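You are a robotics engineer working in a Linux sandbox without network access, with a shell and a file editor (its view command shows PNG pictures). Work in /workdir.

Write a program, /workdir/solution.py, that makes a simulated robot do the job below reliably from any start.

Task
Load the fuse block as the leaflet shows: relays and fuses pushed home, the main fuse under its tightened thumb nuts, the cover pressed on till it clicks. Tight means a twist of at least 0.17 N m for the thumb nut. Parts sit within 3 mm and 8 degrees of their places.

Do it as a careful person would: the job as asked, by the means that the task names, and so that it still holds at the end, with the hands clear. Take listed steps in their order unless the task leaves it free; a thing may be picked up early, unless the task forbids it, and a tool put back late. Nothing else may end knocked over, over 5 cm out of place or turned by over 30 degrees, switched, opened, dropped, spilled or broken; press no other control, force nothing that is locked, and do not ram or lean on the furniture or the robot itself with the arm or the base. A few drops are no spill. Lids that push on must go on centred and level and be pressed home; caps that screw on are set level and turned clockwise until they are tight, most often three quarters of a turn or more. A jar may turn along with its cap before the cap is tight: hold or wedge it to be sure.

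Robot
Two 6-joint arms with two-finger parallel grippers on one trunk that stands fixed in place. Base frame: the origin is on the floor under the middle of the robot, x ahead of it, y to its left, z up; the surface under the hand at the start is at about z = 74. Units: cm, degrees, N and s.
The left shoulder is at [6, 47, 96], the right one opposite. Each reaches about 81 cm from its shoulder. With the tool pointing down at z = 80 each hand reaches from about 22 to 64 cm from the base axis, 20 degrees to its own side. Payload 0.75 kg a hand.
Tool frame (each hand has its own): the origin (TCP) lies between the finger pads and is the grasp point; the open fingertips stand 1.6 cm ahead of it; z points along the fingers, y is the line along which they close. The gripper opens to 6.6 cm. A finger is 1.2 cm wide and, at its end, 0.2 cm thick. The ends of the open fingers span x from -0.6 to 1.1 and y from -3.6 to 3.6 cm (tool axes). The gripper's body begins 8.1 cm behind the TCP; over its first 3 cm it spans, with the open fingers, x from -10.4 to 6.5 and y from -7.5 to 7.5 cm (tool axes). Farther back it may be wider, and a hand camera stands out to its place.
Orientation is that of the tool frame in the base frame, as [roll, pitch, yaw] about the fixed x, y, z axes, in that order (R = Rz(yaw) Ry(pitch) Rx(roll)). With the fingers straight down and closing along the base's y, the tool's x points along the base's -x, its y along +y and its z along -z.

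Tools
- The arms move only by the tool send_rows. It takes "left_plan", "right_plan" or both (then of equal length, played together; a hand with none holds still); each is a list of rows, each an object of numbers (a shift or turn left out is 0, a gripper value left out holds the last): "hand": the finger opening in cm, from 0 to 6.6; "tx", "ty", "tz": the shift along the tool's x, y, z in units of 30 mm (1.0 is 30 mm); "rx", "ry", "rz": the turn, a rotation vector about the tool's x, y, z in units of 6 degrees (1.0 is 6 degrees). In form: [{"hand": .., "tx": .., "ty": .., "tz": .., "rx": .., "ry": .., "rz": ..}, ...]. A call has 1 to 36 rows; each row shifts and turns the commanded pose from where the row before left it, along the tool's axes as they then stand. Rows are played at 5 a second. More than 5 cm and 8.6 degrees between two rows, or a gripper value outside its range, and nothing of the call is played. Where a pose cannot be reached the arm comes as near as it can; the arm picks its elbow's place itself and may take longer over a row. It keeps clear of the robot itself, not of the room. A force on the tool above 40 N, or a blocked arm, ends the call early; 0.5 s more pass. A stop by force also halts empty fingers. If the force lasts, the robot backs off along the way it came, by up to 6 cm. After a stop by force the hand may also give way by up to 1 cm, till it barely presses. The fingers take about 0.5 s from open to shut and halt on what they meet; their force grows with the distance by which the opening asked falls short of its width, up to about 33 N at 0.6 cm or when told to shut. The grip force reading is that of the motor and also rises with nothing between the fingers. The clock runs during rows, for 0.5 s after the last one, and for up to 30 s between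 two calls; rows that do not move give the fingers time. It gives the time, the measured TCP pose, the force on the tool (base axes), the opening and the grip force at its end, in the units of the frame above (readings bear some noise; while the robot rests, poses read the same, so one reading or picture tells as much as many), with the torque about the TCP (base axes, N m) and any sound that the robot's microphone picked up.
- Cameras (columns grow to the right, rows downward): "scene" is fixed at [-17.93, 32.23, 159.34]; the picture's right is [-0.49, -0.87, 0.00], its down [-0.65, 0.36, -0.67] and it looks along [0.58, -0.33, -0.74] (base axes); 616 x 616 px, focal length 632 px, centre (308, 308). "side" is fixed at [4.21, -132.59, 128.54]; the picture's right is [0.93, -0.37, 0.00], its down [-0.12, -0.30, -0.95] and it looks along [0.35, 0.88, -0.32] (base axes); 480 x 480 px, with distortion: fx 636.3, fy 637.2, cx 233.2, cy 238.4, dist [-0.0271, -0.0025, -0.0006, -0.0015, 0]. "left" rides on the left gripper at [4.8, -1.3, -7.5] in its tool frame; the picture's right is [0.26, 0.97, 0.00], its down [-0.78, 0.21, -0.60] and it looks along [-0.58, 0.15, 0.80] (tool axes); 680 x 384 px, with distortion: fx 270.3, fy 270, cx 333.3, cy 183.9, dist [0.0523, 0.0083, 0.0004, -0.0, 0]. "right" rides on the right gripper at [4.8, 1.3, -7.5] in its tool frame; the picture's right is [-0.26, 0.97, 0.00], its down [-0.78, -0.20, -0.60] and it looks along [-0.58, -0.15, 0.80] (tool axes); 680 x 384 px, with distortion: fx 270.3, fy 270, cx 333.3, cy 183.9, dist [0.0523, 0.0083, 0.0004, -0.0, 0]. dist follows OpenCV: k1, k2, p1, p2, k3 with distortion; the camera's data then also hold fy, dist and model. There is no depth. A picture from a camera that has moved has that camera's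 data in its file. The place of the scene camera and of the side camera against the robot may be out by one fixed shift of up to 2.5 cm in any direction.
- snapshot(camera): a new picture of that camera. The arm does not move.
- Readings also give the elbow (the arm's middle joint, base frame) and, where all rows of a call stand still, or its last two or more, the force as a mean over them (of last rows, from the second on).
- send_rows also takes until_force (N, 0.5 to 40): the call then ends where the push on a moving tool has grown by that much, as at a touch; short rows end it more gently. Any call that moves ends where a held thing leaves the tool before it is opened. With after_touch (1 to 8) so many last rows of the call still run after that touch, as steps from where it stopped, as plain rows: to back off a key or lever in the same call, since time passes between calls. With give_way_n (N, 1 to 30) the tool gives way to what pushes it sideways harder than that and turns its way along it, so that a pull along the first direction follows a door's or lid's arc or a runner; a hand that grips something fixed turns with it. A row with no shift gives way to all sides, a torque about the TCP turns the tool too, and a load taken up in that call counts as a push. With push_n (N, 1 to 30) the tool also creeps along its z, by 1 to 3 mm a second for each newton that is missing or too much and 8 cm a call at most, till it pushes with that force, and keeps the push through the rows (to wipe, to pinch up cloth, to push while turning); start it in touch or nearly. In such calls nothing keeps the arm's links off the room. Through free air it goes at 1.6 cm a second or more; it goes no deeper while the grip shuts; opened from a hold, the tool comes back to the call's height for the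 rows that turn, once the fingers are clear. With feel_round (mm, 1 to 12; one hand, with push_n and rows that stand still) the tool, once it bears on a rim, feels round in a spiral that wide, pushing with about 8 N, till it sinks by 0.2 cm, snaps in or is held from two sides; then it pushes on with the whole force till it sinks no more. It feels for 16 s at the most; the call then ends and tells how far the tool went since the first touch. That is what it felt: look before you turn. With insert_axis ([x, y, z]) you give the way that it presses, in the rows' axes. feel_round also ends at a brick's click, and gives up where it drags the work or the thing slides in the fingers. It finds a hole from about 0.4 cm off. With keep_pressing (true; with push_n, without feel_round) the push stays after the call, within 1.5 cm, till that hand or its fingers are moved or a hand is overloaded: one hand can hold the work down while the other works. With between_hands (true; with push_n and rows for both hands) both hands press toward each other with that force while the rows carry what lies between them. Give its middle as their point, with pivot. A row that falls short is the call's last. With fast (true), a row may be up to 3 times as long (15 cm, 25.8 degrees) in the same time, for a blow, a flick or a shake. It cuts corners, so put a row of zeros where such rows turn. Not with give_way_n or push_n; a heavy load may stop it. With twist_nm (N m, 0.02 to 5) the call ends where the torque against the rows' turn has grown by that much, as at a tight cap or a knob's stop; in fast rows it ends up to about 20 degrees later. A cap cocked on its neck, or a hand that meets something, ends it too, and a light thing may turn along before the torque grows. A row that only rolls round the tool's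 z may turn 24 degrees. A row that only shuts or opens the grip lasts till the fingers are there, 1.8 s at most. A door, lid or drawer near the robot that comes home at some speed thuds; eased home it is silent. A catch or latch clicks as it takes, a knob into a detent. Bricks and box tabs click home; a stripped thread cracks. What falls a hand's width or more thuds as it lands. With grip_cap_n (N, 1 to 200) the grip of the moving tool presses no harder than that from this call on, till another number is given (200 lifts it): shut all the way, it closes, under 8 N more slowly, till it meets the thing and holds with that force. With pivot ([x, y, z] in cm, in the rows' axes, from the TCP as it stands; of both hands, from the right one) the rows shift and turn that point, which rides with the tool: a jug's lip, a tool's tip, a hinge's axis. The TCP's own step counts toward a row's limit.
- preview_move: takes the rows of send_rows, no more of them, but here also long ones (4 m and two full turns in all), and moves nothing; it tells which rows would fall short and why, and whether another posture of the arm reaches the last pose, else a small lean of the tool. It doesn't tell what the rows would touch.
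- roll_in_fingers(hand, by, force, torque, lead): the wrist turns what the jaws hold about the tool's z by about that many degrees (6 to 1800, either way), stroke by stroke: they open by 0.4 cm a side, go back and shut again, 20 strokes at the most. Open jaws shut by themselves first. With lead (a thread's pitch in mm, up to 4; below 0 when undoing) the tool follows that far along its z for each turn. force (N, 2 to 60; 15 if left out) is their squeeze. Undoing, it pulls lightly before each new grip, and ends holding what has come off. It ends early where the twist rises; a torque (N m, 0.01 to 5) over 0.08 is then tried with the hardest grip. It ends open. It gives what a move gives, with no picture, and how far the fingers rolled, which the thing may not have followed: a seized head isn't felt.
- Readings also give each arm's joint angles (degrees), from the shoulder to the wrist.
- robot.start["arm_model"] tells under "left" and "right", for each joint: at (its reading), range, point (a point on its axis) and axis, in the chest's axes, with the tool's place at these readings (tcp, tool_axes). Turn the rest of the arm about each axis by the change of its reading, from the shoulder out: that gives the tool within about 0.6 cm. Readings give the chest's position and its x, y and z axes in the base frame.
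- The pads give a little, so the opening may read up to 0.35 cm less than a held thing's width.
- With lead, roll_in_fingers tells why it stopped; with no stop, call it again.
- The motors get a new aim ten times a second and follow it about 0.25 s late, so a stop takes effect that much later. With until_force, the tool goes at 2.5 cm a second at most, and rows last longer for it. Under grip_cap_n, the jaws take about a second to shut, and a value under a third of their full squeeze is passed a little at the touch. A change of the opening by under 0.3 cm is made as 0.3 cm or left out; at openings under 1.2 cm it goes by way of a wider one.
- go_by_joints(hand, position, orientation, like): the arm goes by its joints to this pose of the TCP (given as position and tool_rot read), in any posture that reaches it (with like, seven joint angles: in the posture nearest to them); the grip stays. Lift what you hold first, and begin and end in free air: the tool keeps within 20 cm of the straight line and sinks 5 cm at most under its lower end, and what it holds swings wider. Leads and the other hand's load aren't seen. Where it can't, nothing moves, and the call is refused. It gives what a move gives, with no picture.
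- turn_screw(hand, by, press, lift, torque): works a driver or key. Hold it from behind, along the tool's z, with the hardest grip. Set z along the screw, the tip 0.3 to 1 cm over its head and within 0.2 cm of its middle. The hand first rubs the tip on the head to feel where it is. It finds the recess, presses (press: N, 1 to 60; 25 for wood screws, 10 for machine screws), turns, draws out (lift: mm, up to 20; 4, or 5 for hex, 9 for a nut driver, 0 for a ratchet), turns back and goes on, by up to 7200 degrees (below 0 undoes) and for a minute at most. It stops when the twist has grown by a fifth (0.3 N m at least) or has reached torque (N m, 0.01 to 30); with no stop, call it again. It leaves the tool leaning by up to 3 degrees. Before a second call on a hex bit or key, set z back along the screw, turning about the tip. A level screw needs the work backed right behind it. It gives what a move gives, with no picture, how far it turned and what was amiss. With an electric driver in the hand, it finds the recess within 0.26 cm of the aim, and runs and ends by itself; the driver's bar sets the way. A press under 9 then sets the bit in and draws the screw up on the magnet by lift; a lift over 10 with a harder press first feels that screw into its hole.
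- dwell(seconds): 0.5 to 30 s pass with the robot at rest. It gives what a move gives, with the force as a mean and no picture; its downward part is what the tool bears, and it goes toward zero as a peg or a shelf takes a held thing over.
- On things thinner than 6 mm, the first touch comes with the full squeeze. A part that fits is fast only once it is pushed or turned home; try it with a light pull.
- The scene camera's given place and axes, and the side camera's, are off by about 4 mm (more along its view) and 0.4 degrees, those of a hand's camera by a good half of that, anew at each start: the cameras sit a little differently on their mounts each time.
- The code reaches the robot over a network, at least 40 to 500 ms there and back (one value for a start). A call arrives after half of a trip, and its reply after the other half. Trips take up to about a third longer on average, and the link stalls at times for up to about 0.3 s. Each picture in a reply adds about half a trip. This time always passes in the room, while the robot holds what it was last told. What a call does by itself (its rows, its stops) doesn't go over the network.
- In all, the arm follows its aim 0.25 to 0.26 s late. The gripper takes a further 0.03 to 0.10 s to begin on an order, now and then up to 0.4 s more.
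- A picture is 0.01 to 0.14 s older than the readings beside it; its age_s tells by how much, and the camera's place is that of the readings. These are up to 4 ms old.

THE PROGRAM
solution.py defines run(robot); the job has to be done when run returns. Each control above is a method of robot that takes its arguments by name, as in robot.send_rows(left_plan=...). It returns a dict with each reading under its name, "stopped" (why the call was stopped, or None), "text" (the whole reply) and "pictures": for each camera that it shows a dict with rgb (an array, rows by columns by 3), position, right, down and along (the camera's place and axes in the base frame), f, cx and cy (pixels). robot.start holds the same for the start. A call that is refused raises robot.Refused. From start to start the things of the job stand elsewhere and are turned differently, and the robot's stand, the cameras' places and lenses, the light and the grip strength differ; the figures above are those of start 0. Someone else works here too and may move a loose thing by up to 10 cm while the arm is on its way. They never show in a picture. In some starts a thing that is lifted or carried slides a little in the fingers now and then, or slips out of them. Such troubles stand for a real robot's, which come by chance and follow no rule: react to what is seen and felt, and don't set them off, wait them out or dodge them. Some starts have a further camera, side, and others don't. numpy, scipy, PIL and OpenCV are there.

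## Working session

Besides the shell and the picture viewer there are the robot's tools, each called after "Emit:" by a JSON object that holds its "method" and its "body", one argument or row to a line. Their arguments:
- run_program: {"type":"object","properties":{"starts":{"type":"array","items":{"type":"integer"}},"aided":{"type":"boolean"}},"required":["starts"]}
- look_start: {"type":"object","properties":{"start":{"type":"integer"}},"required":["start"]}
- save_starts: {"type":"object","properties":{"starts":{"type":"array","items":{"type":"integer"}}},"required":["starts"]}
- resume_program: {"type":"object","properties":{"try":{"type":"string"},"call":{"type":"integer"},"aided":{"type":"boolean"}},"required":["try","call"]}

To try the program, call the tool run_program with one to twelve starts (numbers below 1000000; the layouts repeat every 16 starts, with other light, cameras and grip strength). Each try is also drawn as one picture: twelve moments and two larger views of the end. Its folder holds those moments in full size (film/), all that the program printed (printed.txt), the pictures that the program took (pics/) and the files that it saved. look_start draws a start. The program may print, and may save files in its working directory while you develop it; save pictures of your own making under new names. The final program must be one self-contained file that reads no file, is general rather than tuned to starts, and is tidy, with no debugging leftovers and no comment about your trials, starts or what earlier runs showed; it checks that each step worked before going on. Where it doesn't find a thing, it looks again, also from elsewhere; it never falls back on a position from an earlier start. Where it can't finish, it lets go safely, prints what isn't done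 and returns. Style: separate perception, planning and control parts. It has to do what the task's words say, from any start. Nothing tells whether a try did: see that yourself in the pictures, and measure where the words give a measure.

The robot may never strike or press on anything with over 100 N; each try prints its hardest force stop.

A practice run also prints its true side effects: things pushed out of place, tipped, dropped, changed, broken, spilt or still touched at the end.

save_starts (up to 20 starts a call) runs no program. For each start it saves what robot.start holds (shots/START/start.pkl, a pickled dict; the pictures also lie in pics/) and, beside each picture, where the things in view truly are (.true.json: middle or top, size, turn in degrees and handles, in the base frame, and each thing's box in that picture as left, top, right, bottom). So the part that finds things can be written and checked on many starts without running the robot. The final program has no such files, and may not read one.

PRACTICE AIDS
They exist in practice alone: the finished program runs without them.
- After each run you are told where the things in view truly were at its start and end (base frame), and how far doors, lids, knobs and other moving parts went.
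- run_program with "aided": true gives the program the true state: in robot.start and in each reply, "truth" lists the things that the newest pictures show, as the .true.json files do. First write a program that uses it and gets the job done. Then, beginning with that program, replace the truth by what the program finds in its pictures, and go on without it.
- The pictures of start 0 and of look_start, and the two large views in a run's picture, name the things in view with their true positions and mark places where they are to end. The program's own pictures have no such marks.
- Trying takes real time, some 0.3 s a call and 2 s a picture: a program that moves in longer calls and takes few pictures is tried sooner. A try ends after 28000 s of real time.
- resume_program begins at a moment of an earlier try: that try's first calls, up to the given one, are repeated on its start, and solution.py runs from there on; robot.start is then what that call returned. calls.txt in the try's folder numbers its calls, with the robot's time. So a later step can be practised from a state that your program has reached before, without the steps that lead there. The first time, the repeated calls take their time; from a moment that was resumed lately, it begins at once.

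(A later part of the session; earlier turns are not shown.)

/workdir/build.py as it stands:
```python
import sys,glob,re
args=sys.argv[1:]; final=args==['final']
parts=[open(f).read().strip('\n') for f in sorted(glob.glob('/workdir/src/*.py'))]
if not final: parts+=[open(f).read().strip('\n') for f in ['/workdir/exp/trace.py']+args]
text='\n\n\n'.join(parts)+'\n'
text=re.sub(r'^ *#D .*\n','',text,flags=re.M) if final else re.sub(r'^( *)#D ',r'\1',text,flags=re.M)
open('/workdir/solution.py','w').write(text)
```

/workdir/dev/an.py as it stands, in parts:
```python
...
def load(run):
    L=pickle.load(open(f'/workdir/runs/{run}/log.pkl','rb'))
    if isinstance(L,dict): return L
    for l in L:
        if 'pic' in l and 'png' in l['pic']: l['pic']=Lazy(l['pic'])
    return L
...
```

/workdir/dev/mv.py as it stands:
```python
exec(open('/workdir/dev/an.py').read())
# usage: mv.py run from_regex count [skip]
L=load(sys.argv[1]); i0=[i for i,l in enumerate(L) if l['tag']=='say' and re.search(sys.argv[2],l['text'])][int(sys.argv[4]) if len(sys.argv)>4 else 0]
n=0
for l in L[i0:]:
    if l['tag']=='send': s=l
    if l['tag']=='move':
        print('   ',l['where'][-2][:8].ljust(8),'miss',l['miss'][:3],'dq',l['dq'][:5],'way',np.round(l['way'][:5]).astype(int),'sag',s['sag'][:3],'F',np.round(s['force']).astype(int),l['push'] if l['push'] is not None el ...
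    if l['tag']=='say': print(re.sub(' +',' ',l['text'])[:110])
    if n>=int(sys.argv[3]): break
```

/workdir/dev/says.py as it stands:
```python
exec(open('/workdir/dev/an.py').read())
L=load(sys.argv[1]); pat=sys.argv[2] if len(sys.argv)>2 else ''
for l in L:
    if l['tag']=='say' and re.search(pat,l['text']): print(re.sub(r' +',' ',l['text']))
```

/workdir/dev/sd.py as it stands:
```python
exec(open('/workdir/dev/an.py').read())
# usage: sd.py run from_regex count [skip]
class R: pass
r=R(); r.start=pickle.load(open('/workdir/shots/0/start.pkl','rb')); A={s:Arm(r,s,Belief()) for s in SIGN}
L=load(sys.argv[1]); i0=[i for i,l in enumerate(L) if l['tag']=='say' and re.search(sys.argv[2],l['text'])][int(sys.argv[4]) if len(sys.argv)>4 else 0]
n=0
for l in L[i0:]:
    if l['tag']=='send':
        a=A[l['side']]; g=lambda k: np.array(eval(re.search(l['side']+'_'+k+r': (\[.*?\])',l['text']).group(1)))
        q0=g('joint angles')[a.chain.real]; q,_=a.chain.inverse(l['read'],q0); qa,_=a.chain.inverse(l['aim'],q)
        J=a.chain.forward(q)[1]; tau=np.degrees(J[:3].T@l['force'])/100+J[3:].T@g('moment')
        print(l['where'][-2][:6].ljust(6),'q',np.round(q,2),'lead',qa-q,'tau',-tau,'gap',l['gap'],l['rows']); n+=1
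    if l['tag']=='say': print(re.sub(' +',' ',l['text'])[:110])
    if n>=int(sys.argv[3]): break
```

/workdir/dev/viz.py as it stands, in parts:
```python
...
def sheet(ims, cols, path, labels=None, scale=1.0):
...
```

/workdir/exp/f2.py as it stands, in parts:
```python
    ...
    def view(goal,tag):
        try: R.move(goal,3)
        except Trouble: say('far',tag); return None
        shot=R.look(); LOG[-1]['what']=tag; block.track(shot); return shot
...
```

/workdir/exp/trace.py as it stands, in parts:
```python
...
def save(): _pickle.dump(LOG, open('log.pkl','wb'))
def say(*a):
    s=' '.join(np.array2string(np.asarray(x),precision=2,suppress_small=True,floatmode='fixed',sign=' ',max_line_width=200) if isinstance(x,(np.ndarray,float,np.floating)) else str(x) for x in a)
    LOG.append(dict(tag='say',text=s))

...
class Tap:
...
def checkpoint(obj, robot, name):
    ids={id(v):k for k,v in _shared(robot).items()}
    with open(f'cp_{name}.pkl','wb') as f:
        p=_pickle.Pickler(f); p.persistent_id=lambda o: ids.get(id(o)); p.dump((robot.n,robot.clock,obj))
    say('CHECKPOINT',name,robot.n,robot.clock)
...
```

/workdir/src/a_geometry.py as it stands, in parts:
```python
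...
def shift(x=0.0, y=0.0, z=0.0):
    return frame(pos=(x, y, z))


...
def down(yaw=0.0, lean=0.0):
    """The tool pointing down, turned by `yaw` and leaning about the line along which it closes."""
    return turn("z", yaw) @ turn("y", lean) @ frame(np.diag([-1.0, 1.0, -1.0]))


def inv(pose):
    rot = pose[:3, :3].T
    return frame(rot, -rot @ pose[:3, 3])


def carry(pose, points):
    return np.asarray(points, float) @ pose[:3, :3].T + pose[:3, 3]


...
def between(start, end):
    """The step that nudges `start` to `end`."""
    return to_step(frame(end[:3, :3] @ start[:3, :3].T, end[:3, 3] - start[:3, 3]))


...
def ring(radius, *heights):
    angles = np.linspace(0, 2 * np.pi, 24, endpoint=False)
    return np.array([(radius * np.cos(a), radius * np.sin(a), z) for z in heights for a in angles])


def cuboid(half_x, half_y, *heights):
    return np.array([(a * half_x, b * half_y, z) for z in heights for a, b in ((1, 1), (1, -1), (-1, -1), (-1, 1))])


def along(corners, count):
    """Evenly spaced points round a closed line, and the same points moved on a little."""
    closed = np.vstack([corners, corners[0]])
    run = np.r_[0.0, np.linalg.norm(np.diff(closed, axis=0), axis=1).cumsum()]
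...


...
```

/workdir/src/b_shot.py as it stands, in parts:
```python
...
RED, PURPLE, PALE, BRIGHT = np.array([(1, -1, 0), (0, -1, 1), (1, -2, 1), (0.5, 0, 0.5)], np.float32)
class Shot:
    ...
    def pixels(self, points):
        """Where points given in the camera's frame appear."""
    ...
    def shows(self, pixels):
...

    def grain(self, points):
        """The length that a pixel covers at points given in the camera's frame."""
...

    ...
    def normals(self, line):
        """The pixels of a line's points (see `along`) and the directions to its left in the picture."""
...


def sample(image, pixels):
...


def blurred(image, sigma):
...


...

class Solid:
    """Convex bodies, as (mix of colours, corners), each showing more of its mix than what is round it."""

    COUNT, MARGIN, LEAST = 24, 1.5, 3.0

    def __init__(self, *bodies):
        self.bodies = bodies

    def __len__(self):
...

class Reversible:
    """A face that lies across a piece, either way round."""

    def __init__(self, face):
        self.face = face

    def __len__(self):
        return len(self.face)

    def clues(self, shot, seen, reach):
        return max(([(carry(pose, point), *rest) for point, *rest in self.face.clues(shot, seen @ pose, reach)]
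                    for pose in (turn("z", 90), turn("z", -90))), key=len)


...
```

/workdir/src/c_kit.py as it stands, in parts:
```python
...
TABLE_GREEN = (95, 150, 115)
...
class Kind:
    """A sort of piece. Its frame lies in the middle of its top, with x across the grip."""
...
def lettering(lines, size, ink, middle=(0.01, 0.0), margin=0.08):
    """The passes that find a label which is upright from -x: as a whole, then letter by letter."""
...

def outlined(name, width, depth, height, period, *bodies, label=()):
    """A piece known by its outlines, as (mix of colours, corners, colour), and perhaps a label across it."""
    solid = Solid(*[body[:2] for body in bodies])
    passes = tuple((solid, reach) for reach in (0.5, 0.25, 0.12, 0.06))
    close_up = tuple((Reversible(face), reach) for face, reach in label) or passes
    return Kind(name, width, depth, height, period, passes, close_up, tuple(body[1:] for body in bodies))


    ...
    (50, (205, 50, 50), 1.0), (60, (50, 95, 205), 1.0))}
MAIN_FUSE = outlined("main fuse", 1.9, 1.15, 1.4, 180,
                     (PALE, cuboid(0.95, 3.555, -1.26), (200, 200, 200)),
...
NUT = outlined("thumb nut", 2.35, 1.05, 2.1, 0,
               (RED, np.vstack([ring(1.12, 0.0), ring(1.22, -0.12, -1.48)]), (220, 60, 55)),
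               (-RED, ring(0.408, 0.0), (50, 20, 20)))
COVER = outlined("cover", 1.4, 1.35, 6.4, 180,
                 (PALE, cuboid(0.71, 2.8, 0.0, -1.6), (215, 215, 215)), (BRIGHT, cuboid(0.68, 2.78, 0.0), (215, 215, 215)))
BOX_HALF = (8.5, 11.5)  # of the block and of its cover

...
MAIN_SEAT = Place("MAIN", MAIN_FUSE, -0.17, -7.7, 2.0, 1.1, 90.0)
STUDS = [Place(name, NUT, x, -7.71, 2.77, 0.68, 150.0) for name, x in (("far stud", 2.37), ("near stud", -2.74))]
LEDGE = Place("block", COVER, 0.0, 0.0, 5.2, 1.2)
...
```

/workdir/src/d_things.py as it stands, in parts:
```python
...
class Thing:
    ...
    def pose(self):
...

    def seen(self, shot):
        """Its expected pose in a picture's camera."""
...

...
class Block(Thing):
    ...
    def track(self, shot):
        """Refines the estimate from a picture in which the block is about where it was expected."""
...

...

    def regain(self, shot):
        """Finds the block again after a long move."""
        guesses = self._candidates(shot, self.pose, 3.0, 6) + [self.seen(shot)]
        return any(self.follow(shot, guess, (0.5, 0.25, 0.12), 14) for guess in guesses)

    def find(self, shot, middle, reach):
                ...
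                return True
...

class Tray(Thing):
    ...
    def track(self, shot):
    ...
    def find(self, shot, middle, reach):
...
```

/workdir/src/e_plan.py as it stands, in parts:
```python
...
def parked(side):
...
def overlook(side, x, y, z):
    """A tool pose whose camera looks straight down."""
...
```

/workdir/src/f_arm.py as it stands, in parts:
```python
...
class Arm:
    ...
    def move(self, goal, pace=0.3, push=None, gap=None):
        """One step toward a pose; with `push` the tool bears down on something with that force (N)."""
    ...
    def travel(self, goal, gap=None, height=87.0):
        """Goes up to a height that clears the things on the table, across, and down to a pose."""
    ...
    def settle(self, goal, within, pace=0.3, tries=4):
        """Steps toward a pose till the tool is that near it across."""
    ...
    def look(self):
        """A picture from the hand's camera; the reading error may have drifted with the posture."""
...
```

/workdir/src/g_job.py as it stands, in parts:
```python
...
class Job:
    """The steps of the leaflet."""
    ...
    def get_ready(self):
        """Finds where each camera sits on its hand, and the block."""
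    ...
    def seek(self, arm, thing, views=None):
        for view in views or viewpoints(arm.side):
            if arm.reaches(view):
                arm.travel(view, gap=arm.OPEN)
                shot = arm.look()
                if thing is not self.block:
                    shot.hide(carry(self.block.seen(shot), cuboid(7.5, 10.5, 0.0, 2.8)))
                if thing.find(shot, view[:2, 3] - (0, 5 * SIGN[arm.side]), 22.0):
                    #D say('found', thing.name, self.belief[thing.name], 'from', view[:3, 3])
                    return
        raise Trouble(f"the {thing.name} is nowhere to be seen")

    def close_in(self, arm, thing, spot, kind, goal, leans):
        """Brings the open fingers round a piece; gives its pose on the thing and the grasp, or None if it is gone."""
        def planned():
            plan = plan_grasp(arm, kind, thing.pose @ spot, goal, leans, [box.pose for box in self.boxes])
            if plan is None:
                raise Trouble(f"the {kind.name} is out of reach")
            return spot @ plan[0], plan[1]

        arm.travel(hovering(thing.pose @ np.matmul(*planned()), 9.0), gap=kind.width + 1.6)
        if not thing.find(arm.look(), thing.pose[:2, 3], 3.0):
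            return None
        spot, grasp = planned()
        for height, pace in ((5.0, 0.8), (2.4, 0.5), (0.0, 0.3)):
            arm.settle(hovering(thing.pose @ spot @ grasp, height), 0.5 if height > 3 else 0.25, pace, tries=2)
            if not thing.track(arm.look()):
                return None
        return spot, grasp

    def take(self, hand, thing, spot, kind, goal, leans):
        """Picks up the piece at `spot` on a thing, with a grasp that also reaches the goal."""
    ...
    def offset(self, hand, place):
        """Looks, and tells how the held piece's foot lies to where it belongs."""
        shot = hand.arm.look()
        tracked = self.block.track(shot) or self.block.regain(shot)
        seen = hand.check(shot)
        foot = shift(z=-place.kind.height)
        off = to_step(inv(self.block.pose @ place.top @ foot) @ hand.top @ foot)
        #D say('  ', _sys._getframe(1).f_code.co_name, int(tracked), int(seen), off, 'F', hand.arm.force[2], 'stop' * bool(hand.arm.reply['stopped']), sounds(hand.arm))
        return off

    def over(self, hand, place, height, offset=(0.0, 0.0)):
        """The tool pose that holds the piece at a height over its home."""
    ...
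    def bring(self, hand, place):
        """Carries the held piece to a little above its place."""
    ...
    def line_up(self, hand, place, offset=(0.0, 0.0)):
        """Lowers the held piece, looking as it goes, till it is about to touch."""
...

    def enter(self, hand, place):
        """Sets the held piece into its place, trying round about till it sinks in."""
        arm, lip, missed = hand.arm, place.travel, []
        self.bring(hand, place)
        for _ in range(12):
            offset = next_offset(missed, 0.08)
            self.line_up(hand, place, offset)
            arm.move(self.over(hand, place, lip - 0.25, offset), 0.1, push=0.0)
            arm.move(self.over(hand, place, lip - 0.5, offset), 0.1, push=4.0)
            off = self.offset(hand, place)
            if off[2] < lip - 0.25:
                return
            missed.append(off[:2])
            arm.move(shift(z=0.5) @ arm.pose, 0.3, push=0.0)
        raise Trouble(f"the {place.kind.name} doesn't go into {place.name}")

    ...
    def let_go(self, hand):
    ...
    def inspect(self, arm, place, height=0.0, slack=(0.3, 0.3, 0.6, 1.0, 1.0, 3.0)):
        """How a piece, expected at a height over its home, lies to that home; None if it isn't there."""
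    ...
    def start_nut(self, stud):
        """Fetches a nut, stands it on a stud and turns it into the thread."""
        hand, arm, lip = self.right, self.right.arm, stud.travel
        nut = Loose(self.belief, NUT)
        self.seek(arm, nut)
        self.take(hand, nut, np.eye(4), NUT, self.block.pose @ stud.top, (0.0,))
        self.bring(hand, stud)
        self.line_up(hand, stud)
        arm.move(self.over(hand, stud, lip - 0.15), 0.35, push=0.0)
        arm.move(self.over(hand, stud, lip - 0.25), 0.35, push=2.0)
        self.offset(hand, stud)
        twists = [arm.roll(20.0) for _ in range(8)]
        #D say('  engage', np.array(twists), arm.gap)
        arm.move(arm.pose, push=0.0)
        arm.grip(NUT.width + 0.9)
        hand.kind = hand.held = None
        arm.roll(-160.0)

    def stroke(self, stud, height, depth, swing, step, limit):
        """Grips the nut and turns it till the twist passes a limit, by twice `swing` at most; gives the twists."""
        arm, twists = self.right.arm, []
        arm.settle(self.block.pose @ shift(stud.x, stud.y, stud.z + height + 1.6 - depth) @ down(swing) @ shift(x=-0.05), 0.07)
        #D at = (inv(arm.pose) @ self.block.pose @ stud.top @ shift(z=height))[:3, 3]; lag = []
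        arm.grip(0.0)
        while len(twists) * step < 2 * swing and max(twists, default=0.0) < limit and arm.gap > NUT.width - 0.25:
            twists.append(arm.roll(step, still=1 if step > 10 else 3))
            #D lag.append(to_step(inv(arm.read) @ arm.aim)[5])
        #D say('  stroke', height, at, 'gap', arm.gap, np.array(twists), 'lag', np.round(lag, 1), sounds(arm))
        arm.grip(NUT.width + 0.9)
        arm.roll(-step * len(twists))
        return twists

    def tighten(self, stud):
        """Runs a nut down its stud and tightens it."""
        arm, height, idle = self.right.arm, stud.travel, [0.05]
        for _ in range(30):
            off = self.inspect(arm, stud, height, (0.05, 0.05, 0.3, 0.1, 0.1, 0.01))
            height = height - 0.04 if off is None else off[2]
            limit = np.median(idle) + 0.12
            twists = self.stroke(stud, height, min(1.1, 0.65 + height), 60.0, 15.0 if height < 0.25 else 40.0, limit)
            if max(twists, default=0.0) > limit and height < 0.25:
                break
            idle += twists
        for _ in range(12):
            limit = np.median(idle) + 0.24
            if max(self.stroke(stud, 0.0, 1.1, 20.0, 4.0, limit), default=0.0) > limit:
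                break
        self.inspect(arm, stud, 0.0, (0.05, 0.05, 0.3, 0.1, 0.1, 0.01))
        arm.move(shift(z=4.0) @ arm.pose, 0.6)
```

```bash
cd /workdir && python3 - <<'EOF'
def sub(f,a,b):
    s=open(f).read(); assert s.count(a)==1,(f,a,s.count(a)); open(f,'w').write(s.replace(a,b))
s=open('src/b_shot.py').read()
i,j=s.index('class Solid:'),s.index('class Reversible:')
s=s[:i]+'''class Outline:
    """The outline of a convex body that shows more of a mix of colours than what is round it."""

    COUNT, MARGIN, LEAST = 24, 1.5, 3.0

    def __init__(self, mix, corners):
        self.mix, self.corners = mix, corners

    def __len__(self):
        return 24

    @staticmethod
    def response(profiles):
        return profiles[:, :-4] - profiles[:, 4:]

    def clues(self, shot, seen, reach):
        """Finds the outline within `reach` of where `seen` puts it: (point, pixel, weight matrix) each."""
        far, found = self.MARGIN + reach / shot.grain(seen[:3, 3]), []
        steps = np.arange(-far, far, 0.25)
        hull = cv2.convexHull(shot.pixels(carry(seen, self.corners)).astype(np.float32), returnPoints=False)
        line = along(self.corners[hull.ravel()], self.COUNT)
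        here, out = shot.normals(carry(seen, line))
        profiles = sample(blurred(shot.rgb @ self.mix, 0.8), here[:, None] + steps[:, None] * out[:, None])
        for point, pixel, way, response in zip(line[0], here, out, self.response(profiles)):
            best = response.argmax()
            pixel = pixel + steps[best + 2] * way
            if 0 < best < len(response) - 1 and response[best] > self.LEAST and shot.shows(pixel):
                found.append((point, pixel, 0.4 * np.outer(way, way)))
        return found


class Hoop(Outline):
    """A thin strip round a convex outline, of which only a part is in view."""

    COUNT, MARGIN, LEAST = 120, 5.0, 15.0

    @staticmethod
    def response(profiles):
        wide = np.pad(profiles, ((0, 0), (20, 20)), "edge")
        middle, before, after = cv2.GaussianBlur(wide, (0, 1), 5.0)[:, 22:-22], wide[:, 2:-42], wide[:, 42:-2]
        return np.where(middle > np.maximum(before, after), 2 * middle - before - after, 0.0)


class Group:
    """Several faces that are looked for together."""

    def __init__(self, *faces):
        self.faces = faces

    def __len__(self):
        return sum(map(len, self.faces))

    def clues(self, shot, seen, reach):
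        return [clue for face in self.faces for clue in face.clues(shot, seen, reach)]


'''+s[j:]
open('src/b_shot.py','w').write(s)
s=open('src/c_kit.py').read()
i,j=s.index('def outlined('),s.index('WHITE = ')
s=s[:i]+'''def closing_in(*faces):
    return tuple((Group(*faces), reach) for reach in (0.5, 0.25, 0.12, 0.06))


def main_fuse():
    tabs, body = cuboid(0.95, 3.555, -1.26), cuboid(0.96, 1.21, -0.12)
    eyes = [ring(0.44, -1.26) + (0, y, 0) for y in (2.55, -2.55)]
    passes = closing_in(Outline(PALE, tabs), Outline(PURPLE, body), *[Outline(-PALE, eye) for eye in eyes])
    label = tuple((Reversible(face), reach) for face, reach in lettering(("125A",), 0.66, 1.0, (0.07, -0.07), -0.4))
    blots = ((tabs, (200, 200, 200)), (body, (135, 70, 185)), *[(eye, TABLE_GREEN) for eye in eyes])
    return Kind("main fuse", 1.9, 1.15, 1.4, 180, passes, label, blots)


def thumb_nut():
    head, bore = np.vstack([ring(1.12, 0.0), ring(1.22, -0.12, -1.48)]), ring(0.408, 0.0)
    passes = closing_in(Outline(RED, head), Outline(-RED, bore))
    return Kind("thumb nut", 2.35, 1.05, 2.1, 0, passes, passes, ((head, (220, 60, 55)), (bore, (50, 20, 20))))


def clear_cover():
    """The cover is known by its handle and by the grey seal near its lower edge."""
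    handle, seal = cuboid(0.71, 2.8, 0.0, -1.6), Hoop(PALE, cuboid(8.1, 11.2, -5.6))
    passes = closing_in(Outline(PALE, handle), Outline(BRIGHT, cuboid(0.68, 2.78, 0.0)), seal)
    return Kind("cover", 1.4, 1.35, 6.4, 180, passes, closing_in(seal), ((handle, (215, 215, 215)),))


'''+s[j:]
i,j=s.index('MAIN_FUSE = outlined'),s.index('BOX_HALF')
s=s[:i]+'MAIN_FUSE, NUT, COVER = main_fuse(), thumb_nut(), clear_cover()\n'+s[j:]
s=s.replace('NUT, x, -7.71, 2.77, 0.68, 150.0','NUT, x, -7.71, 2.77, 0.92, 150.0')
open('src/c_kit.py','w').write(s)
sub('src/d_things.py','''    def regain(self, shot):''','''    def sight(self, shot):
        return self.track(shot) or self.regain(shot)

    def regain(self, shot):''')
sub('src/g_job.py','''        shot = hand.arm.look()
        tracked = self.block.track(shot) or self.block.regain(shot)''','''        shot = hand.arm.look()
        tracked = self.block.sight(shot)''')
sub('src/g_job.py','''        tracked = self.block.track(shot) or self.block.regain(shot)''','''        tracked = self.block.sight(shot)''')
sub('src/g_job.py','''        if not thing.find(arm.look(), thing.pose[:2, 3], 3.0):
''','''        shot = arm.look()
        if thing is not self.tray:
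            ok = self.block.regain(shot)
            #D say('  block from the pick', ok, self.belief[arm.side])
        if not thing.find(shot, thing.pose[:2, 3], 3.0):
''')
sub('src/g_job.py','''        hand, arm, lip = self.right, self.right.arm, stud.travel
''','''        hand, arm = self.right, self.right.arm
''')
sub('src/g_job.py','''        self.bring(hand, stud)
        self.line_up(hand, stud)
        arm.move(self.over(hand, stud, lip - 0.15), 0.35, push=0.0)
        arm.move(self.over(hand, stud, lip - 0.25), 0.35, push=2.0)
        self.offset(hand, stud)
''','''        self.enter(hand, stud, 2.0)
''')
sub('src/g_job.py','def enter(self, hand, place):','def enter(self, hand, place, push=4.0):')
sub('src/g_job.py','lip - 0.5, offset), 0.1, push=4.0)','lip - 0.5, offset), 0.1, push=push)')
sub('src/g_job.py','''        arm.settle(self.block.pose @ shift(stud.x, stud.y, stud.z + height + 1.6 - depth) @ down(swing) @ shift(x=-0.05), 0.07)
''','''        tool = self.block.pose @ shift(stud.x, stud.y, tips + 1.6) @ down(swing) @ shift(x=-0.05)
        for _ in range(4):
            if np.abs(between(arm.pose, tool) / (0.15, 0.15, 0.12, 2.0, 2.0, 4.0)).max() > 1.0:
                arm.move(tool)
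''')
sub('src/g_job.py','def stroke(self, stud, height, depth, swing, step, limit):','def stroke(self, stud, tips, swing, step, limit):')
sub('src/g_job.py','at = (inv(arm.pose) @ self.block.pose @ stud.top @ shift(z=height))[:3, 3]; lag = []','at = (inv(arm.pose) @ tool)[:3, 3]; lag = []')
sub('src/g_job.py',"say('  stroke', height,","say('  stroke', tips,")
sub('src/g_job.py','''        arm, height, idle = self.right.arm, stud.travel, [0.05]''','''        arm, height, idle = self.right.arm, 0.6, [0.05]''')
sub('src/g_job.py','''self.stroke(stud, height, min(1.1, 0.65 + height), 60.0, 15.0 if height < 0.25 else 40.0, limit)
            if max(twists, default=0.0) > limit and height < 0.25:
''','''self.stroke(stud, 2.35, 60.0, 15.0 if height < 0.2 else 40.0, limit)
            if max(twists, default=0.0) > limit and height < 0.2 or height < 0.03:
''')
sub('src/g_job.py','self.stroke(stud, 0.0, 1.1, 20.0, 4.0, limit)','self.stroke(stud, 1.75, 20.0, 4.0, limit)')
sub('src/g_job.py','for _ in range(12):\n            limit','for _ in range(20):\n            limit')
EOF
cat > exp/c1.py <<'EOF'
def go(robot):
    j=Job(robot); j.get_ready()
    j.left.arm.travel(parked('left')); h=j.right; arm=h.arm
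    j.take(h,j.cover,np.eye(4),COVER,j.block.pose@LEDGE.top,(15.,25.,35.))
    say('err',j.belief['right'])
    j.bring(h,LEDGE); checkpoint(j,robot,'cover')
    for z in (2.4,2.0,1.7,1.4,1.1,0.8,0.5,0.2,-0.1):
        arm.settle(j.over(h,LEDGE,z),0.08,0.2,tries=1 if z<1.5 else 3); say('to',z); off=j.offset(h,LEDGE)
        if off[2]>z+0.5: break
    checkpoint(j,robot,'touch')
    for f in (4,8,12,16,20,24,28):
        arm.move(j.over(h,LEDGE,off[2]-0.2),0.2,push=f); say('push',f); off=j.offset(h,LEDGE)
    arm.move(arm.pose,push=0.); j.let_go(h); j.inspect(arm,LEDGE,off[2])
    arm.travel(overlook('right',46,-8,94)); j.inspect(arm,LEDGE,off[2])
def run(robot):
    try: go(Tap(robot))
    finally: save()
EOF
python3 build.py exp/c1.py
```

```text
(no output)
```

Emit:
{"method": "run_program", "body": {
  "starts": [0],
  "aided": true
}}

```text
start 0: the program ran to its end; ended at 113 s after 75 calls; force stops 2, the hardest at 42 N; side effects: none; picture: runs/026_start0/film.png
truly, at the start (base frame, cm): main fuse middle [53.6, -22.5, 74.7], turned -109.0 degrees; large relay middle [47.0, 34.6, 76.5], turned 91.0 degrees; large relay middle [47.0, 40.1, 76.5], turned 91.0 degrees; large relay middle [47.1, 29.1, 76.5], turned 91.0 degrees; small relay middle [47.1, 23.6, 76.5], turned 91.0 degrees; small relay middle [41.4, 18.0, 76.5], turned 91.0 degrees; small relay middle [41.3, 23.5, 76.5], turned 91.0 degrees; small relay middle [47.2, 18.1, 76.5], turned 91.0 degrees; maxi fuse middle [36.5, 29.0, 76.2], turned 91.0 degrees; maxi fuse middle [41.2, 34.5, 76.2], turned 91.0 degrees; maxi fuse middle [36.4, 40.0, 76.2], turned 91.0 degrees; maxi fuse middle [36.6, 18.0, 76.2], turned 91.0 degrees; maxi fuse middle [36.4, 34.5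, 76.2], turned 91.0 degrees; maxi fuse middle [41.2, 40.0, 76.2], turned 91.0 degrees; maxi fuse middle [36.5, 23.5, 76.2], turned 91.0 degrees; maxi fuse middle [41.3, 29.0, 76.2], turned 91.0 degrees
truly, at the end (base frame, cm): main fuse middle [53.6, -22.5, 74.7], turned -109.0 degrees; large relay middle [47.0, 34.6, 76.5], turned 91.0 degrees; large relay middle [47.0, 40.1, 76.5], turned 91.0 degrees; large relay middle [47.1, 29.1, 76.5], turned 91.0 degrees; small relay middle [47.1, 23.6, 76.5], turned 91.0 degrees; small relay middle [41.4, 18.0, 76.5], turned 91.0 degrees; small relay middle [41.3, 23.5, 76.5], turned 91.0 degrees; small relay middle [47.2, 18.1, 76.5], turned 91.0 degrees; maxi fuse middle [36.5, 29.0, 76.2], turned 91.0 degrees; maxi fuse middle [41.2, 34.5, 76.2], turned 91.0 degrees; maxi fuse middle [36.4, 40.0, 76.2], turned 91.0 degrees; maxi fuse middle [36.6, 18.0, 76.2], turned 91.0 degrees; maxi fuse middle [36.4, 34.5, 76.2], turned 91.0 degrees; maxi fuse middle [41.2, 40.0, 76.2], turned 91.0 degrees; maxi fuse middle [36.5, 23.5, 76.2], turned 91.0 degrees; maxi fuse middle [41.3, 29.0, 76.2], turned 91.0 degrees
```

```bash
cd /workdir && python3 dev/says.py 026_start0
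```

```text
rises [ 10.33 16.33 12.85 18.15 11.74 17.90] [ 0.03 0.07 0.08]
mount right [ 4.66 1.36 -7.43] 1
rises [ 9.70 17.71 12.87 19.36 10.98 18.95] [-0.11 0.29 -0.17]
mount left [ 4.79 -1.00 -7.64] 1
found block [47.47 -3.86 -3.08] from [ 46.00 3.00 92.00]
lost cover
found cover [ 48.23 -46.35 -30.47] from [ 44.00 -32.00 96.00]
 block from the pick False [-0.32 0.20 0.59 0.63 -2.63 -0.23]
take cover gap 1.36 off [-0.05 0.07 0.06 0.18 0.25 -0.28] lean 15.00
err [-0.43 0.09 0.07 -0.99 -1.50 0.02]
 bring 1 1 [-0.14 -0.07 2.04 -0.23 0.17 -0.26] F -0.90 
CHECKPOINT cover 34 65.70
to 2.40
 go 1 1 [ 0.04 0.01 2.42 -0.12 0.06 -0.08] F -7.80 
to 2.00
 go 1 1 [-0.13 -0.03 1.63 -0.02 0.14 0.15] F -2.00 
to 1.70
 go 1 1 [ 0.00 0.06 1.72 0.02 0.07 0.01] F -2.40 
to 1.40
 go 1 1 [-0.01 0.05 1.79 -0.09 0.15 0.04] F -1.40 
to 1.10
 go 1 1 [-0.16 0.06 0.70 -0.19 0.53 -0.01] F 3.10 
to 0.80
 go 1 1 [-0.15 0.03 0.65 -0.18 0.13 0.08] F -3.90 
to 0.50
 go 1 0 [-0.14 0.08 0.58 0.02 -0.04 0.04] F 7.10 
to 0.20
 go 1 0 [-0.14 0.09 0.59 0.00 0.06 0.05] F 4.90 
to -0.10
 go 1 0 [-0.09 0.18 0.54 0.41 -0.14 0.02] F 12.30 
CHECKPOINT touch 54 87.90
push 4
 go 1 0 [-0.11 0.17 0.54 0.31 0.03 0.13] F 10.70 
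push 8
 go 1 0 [-0.25 0.03 0.47 -0.07 0.42 0.26] F 17.30 heard: snap
push 12
 go 1 0 [-0.24 0.04 0.46 -0.06 0.40 0.26] F 28.90 
push 16
 go 1 0 [-0.24 0.04 0.46 -0.04 0.31 0.25] F 34.50 
push 20
 go 1 0 [-0.24 0.05 0.46 0.04 0.38 0.26] F 36.30 
push 24
 go 1 0 [-0.27 0.04 0.45 -0.06 0.46 0.30] F 3.30 stop 
push 28
 go 1 0 [-0.25 0.07 0.44 0.24 0.27 0.23] F 3.30 stop 
 inspect block 1 None
 inspect block 1 [-0.12 0.00 -0.09 0.41 0.18 -0.43]
```

```bash
cd /workdir && python3 - <<'EOF'
exec(open('/workdir/dev/an.py').read())
L=[l for l in load('026_start0') if l['tag']=='look']
K=[-15,-13,-10,-7,-2,-1]
sheet([L[k]['pic']['rgb'] for k in K],2,'/tmp/a.png',[str(k) for k in K],1.2)
EOF
python3 dev/mv.py 026_start0 'take cover' 22; python3 dev/sd.py 026_start0 'CHECKPOINT cover' 18
```

```text
take cover gap 1.36 off [-0.05 0.07 0.06 0.18 0.25 -0.28] lean 15.00
    take     miss [-0.10 -0.01 -0.12] dq [-0.03  0.01  0.27  0.09 -0.23] way [ 0 -1 -1 -1  1] sag [ 0.09 -1.19 -0.16] F [  2   0 -11]  9 
    take     miss [-0.32  0.07  0.06] dq [ 0.02 -0.48  0.64  0.08  0.02] way [ 0 -1 -1 -1  1] sag [ 0.10 -1.20 -0.30] F [  1   1 -10]  5 
err [-0.43 0.09 0.07 -0.99 -1.50 0.02]
    travel   miss [-0.23 -0.01  0.13] dq [ 0.02 -0.53  0.50 -0.15 -0.05] way [ 0 -1 -1 -1  1] sag [ 0.09 -0.95 -0.62] F [ 2  1 -9]  4 
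    travel   miss [-0.34  0.21 -0.52] dq [ 0.36  0.39  0.22  0.04 -0.14] way [ 1  1 -1 -1  1] sag [ 0.08 -0.69 -0.87] F [-17 -15  -4]  17 
    bring    miss [-0.16 -0.11 -0.47] dq [-0.01 -0.05  0.99  0.14 -0.61] way [ 0  1 -1 -1  1] sag [-0.10 -0.89 -0.98] F [-13 -11  -1]  8 
 bring 1 1 [-0.14 -0.07 2.04 -0.23 0.17 -0.26] F -0.90 
CHECKPOINT cover 34 65.70
    settle   miss [ 0.05  0.04  0.02] dq [ 0.00  0.23 -0.48 -0.04  0.27] way [-1 -1 -1  1  1] sag [-0.09 -0.86 -1.47] F [-2  0 -8]  4 
to 2.40
 go 1 1 [ 0.04 0.01 2.42 -0.12 0.06 -0.08] F -7.80 
    settle   miss [ 0.07  0.05  0.18] dq [ 0.01  0.01 -0.34 -0.06  0.18] way [ 0 -1  1  1 -1] sag [-0.10 -0.98 -1.23] F [17 15 -2]  5 
    settle   miss [-0.05 -0.08 -0.38] dq [ 0.01 -0.18  1.08 -0.06 -0.97] way [ 0  0  1  1 -1] sag [-0.10 -0.98 -1.06] F [12 11 -1]  2 
    settle   miss [-0.11 -0.04 -0.38] dq [ 0.01  0.02  0.70  0.15 -0.55] way [ 0  1 -1  1  1] sag [-0.11 -0.89 -1.59] F [-16 -13  -2]  4 
to 2.00
 go 1 1 [-0.13 -0.03 1.63 -0.02 0.14 0.15] F -2.00 
    settle   miss [ 0.02  0.05  0.03] dq [-0.00  0.09 -0.20  0.08  0.08] way [-1  1 -1 -1  1] sag [-0.11 -0.90 -1.95] F [-18 -15  -2]  2 
to 1.70
 go 1 1 [ 0.00 0.06 1.72 0.02 0.07 0.01] F -2.40 
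    settle   miss [ 0.00  0.05  0.38] dq [ 0.02  0.10 -0.94  0.00  1.00] way [ 0  0 -1 -1  1] sag [-0.11 -0.94 -1.85] F [ 3  3 -1]  4 
to 1.40
 go 1 1 [-0.01 0.05 1.79 -0.09 0.15 0.04] F -1.40 
    settle   miss [-0.05  0.10 -0.39] dq [ 0.07  0.57 -0.34  0.11  0.01] way [-1  1  1  1 -1] sag [-0.12 -0.99 -1.07] F [ 7  6  3]  6 
to 1.10
 go 1 1 [-0.16 0.06 0.70 -0.19 0.53 -0.01] F 3.10 
    settle   miss [-0.17  0.04 -0.16] dq [ 0.13  0.11  0.08  0.01  0.11] way [ 1 -1  1 -1 -1] sag [-0.15 -1.28 -0.91] F [21 20 -4]  2 
to 0.80
 go 1 1 [-0.15 0.03 0.65 -0.18 0.13 0.08] F -3.90 
    settle   miss [-0.12  0.08  0.08] dq [ 0.15 -0.22  0.27 -0.04 -0.14] way [-1  1  1  1 -1] sag [-0.34 -1.33 -0.95] F [ 8  6  7]  4 
to 0.50
 go 1 0 [-0.14 0.08 0.58 0.02 -0.04 0.04] F 7.10 
    settle   miss [-0.12  0.11  0.39] dq [ 0.14 -0.24 -0.30  0.01  0.54] way [-1  1 -1  1  1] sag [-0.41 -1.22 -1.08] F [-19 -16   5]  5 
to 0.20
 go 1 0 [-0.14 0.09 0.59 0.00 0.06 0.05] F 4.90 
    settle   miss [-0.10  0.15  0.62] dq [ 0.11 -0.66  0.12  0.19  0.15] way [-1  1  1  1 -1] sag [-0.48 -1.10 -0.93] F [-14 -11  12]  6 
to -0.10
 go 1 0 [-0.09 0.18 0.54 0.41 -0.14 0.02] F 12.30 
CHECKPOINT touch 54 87.90
    go       miss [-0.11  0.13  0.20] dq [ 0.08 -0.23  0.09  0.30 -0.01] way [-1  1 -1 -1  1] sag [-0.54 -0.77 -0.99] F [-19 -16  11] 4 4 
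push 4
 go 1 0 [-0.11 0.17 0.54 0.31 0.03 0.13] F 10.70 
    go       miss [-0.17  0.03  0.14] dq [ 0.05  0.02 -0.30  0.22  0.69] way [-1  1 -1 -1  1] sag [-0.54 -0.77 -0.99] F [-19 -16  17] 8 4 
push 8
 go 1 0 [-0.25 0.03 0.47 -0.07 0.42 0.26] F 17.30 heard: snap
    go       miss [-0.19  0.04  0.20] dq [ 0.06 -0.07 -0.25  0.24  0.71] way [-1  1  1 -1 -1] sag [-0.54 -0.77 -0.99] F [-3 -3 29] 12 4 
push 12
 go 1 0 [-0.24 0.04 0.46 -0.06 0.40 0.26] F 28.90 
    go       miss [-0.18  0.04  0.20] dq [ 0.08 -0.14 -0.12  0.16  0.55] way [-1  1  1 -1 -1] sag [-0.54 -0.77 -0.99] F [  0   0  34] 16 4 
push 16
 go 1 0 [-0.24 0.04 0.46 -0.04 0.31 0.25] F 34.50 
    go       miss [-0.20  0.05  0.21] dq [ 0.04 -0.15 -0.11  0.34  0.56] way [-1  1  1 -1 -1] sag [-0.54 -0.77 -0.99] F [-10  -8  36] 20 4 
push 20
 go 1 0 [-0.24 0.05 0.46 0.04 0.38 0.26] F 36.30 
    go       miss [-0.24  0.06  0.18] dq [ 0.09 -0.09 -0.18  0.29  0.69] way [-1  1  1 -1 -1] sag [ 0.00  0.00  0.00] F [ 8  6  3] 24 4 stopped in row 3 (right hand): the force on the tool passed its limit at 40 N (the readings are from after the stop); the commanded pose is now the measured one
CHECKPOINT cover 34 65.70
move   q [  41.50   51.08   47.25   11.29   73.95  131.14] lead [-0.22 -1.97 -1.29  0.16  0.23 -0.21] tau [-0.75 -4.67 -2.74 -0.00 -0.37 -0.04] gap 1.33 4
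to 2.40
 go 1 1 [ 0.04 0.01 2.42 -0.12 0.06 -0.08] F -7.80 
move   q [  41.49   51.00   47.89   11.36   73.13  130.91] lead [-0.14 -1.87 -0.58  0.20 -0.14 -0.11] tau [ 0.83  0.80  4.49  0.12  4.06  0.04] gap 1.33 5
move   q [  41.50   50.82   49.30   11.36   71.99  130.69] lead [-0.13 -0.87 -1.83  0.23  0.92  0.07] tau [ 0.47  0.95  3.54 -0.06  2.96  0.00] gap 1.33 2
move   q [  41.49   51.02   48.94   11.57   72.40  130.56] lead [-0.15 -0.03 -2.59  0.05  1.31  0.48] tau [-0.93 -3.04 -5.43  0.24 -3.84  0.04] gap 1.33 4
to 2.00
 go 1 1 [-0.13 -0.03 1.63 -0.02 0.14 0.15] F -2.00 
move   q [  41.47   51.22   48.37   11.53   72.59  130.80] lead [-0.17 -0.11 -2.04 -0.20  0.95  0.36] tau [-1.13 -3.55 -6.22  0.07 -4.42  0.00] gap 1.33 2
to 1.70
 go 1 1 [ 0.00 0.06 1.72 0.02 0.07 0.01] F -2.40 
move   q [  41.48   51.30   48.06   11.51   72.95  130.86] lead [-0.15 -1.37 -0.60 -0.12 -0.33  0.01] tau [ 0.07 -0.57  0.42  0.05  0.65 -0.04] gap 1.33 4
to 1.40
 go 1 1 [-0.01 0.05 1.79 -0.09 0.15 0.04] F -1.40 
move   q [  41.52   51.91   48.98   11.67   71.51  130.57] lead [-0.25 -0.68 -0.44 -0.03  0.00  0.02] tau [ 0.26  2.69  3.13 -0.11  1.72 -0.02] gap 1.36 6
to 1.10
 go 1 1 [-0.16 0.06 0.70 -0.19 0.53 -0.01] F 3.10 
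move   q [  41.60   51.49   49.92   11.51   70.81  130.40] lead [-0.40 -2.26 -0.69 -0.22 -0.10 -0.04] tau [ 0.64  0.70  5.81 -0.40  5.34 -0.09] gap 1.33 2
to 0.80
 go 1 1 [-0.15 0.03 0.65 -0.18 0.13 0.08] F -3.90 
move   q [  41.62   51.33   50.39   11.56   70.21  130.33] lead [-0.61 -0.23 -0.91  0.06  0.09 -0.12] tau [ 0.67  5.01  4.44 -0.03  1.79  0.04] gap 1.33 4
to 0.50
 go 1 0 [-0.14 0.08 0.58 0.02 -0.04 0.04] F 7.10 
move   q [  41.60   51.53   50.01   11.61   70.48  130.33] lead [-0.67 -0.10 -1.08  0.04 -0.51 -0.26] tau [-1.22  0.08 -4.81  0.10 -4.82  0.02] gap 1.33 5
to 0.20
 go 1 0 [-0.14 0.09 0.59 0.00 0.06 0.05] F 4.90 
move   q [  41.56   51.33   50.58   11.83   69.71  130.14] lead [-0.71  0.44 -0.76 -0.17 -0.56 -0.26] tau [-1.36  5.22 -0.70 -0.38 -3.28  0.02] gap 1.33 6
to -0.10
 go 1 0 [-0.09 0.18 0.54 0.41 -0.14 0.02] F 12.30 
CHECKPOINT touch 54 87.90
move   q [  41.54   51.53   50.16   11.89   70.16  130.05] lead [-0.73  0.97 -1.13 -0.72 -0.08  0.14] tau [-1.30  4.09 -2.25 -0.56 -4.03  0.00] gap 1.33 4
push 4
 go 1 0 [-0.11 0.17 0.54 0.31 0.03 0.13] F 10.70 
move   q [  41.51   51.78   49.75   11.83   70.89  130.09] lead [-0.70  1.35 -0.48 -0.77 -0.71  0.07] tau [-1.11  7.93 -0.20 -0.89 -3.95 -0.04] gap 1.36 4
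push 8
 go 1 0 [-0.25 0.03 0.47 -0.07 0.42 0.26] F 17.30 heard: snap
move   q [  41.51   51.76   49.79   11.83   70.87  130.08] lead [-0.72  2.06  0.33 -0.91 -0.99  0.09] tau [-0.09 16.35  7.85 -1.27 -0.48  0.02] gap 1.33 4
push 12
 go 1 0 [-0.24 0.04 0.46 -0.06 0.40 0.26] F 28.90 
move   q [  41.52   51.68   49.93   11.77   70.73  130.09] lead [-0.74  2.76  0.45 -0.96 -0.75  0.06] tau [-0.19 20.19 10.72 -1.32  0.53  0.01] gap 1.33 4
push 16
 go 1 0 [-0.24 0.04 0.46 -0.04 0.31 0.25] F 34.50 
move   q [  41.47   51.69   49.91   11.92   70.76  129.99] lead [-0.70  3.39  0.70 -1.26 -0.69  0.17] tau [-1.13 19.94  8.31 -1.71 -1.75 -0.05] gap 1.33 4
push 20
 go 1 0 [-0.24 0.05 0.46 0.04 0.38 0.26] F 36.30 
move   q [  41.51   51.75   49.82   11.90   70.92  130.05] lead [ 0.00  0.00  0.00  0.00  0.00  0.00] tau [ 0.58  3.52  4.02 -0.26  2.48  0.02] gap 1.33 4
push 24
 go 1 0 [-0.27 0.04 0.45 -0.06 0.46 0.30] F 3.30 stop 
move   q [  41.48   51.42   50.53   12.04   70.21  129.89] lead [ 0.00  0.00  0.00  0.00  0.00  0.00] tau [ 0.77  3.63  4.39 -0.20  2.74 -0.01] gap 1.33 5
```

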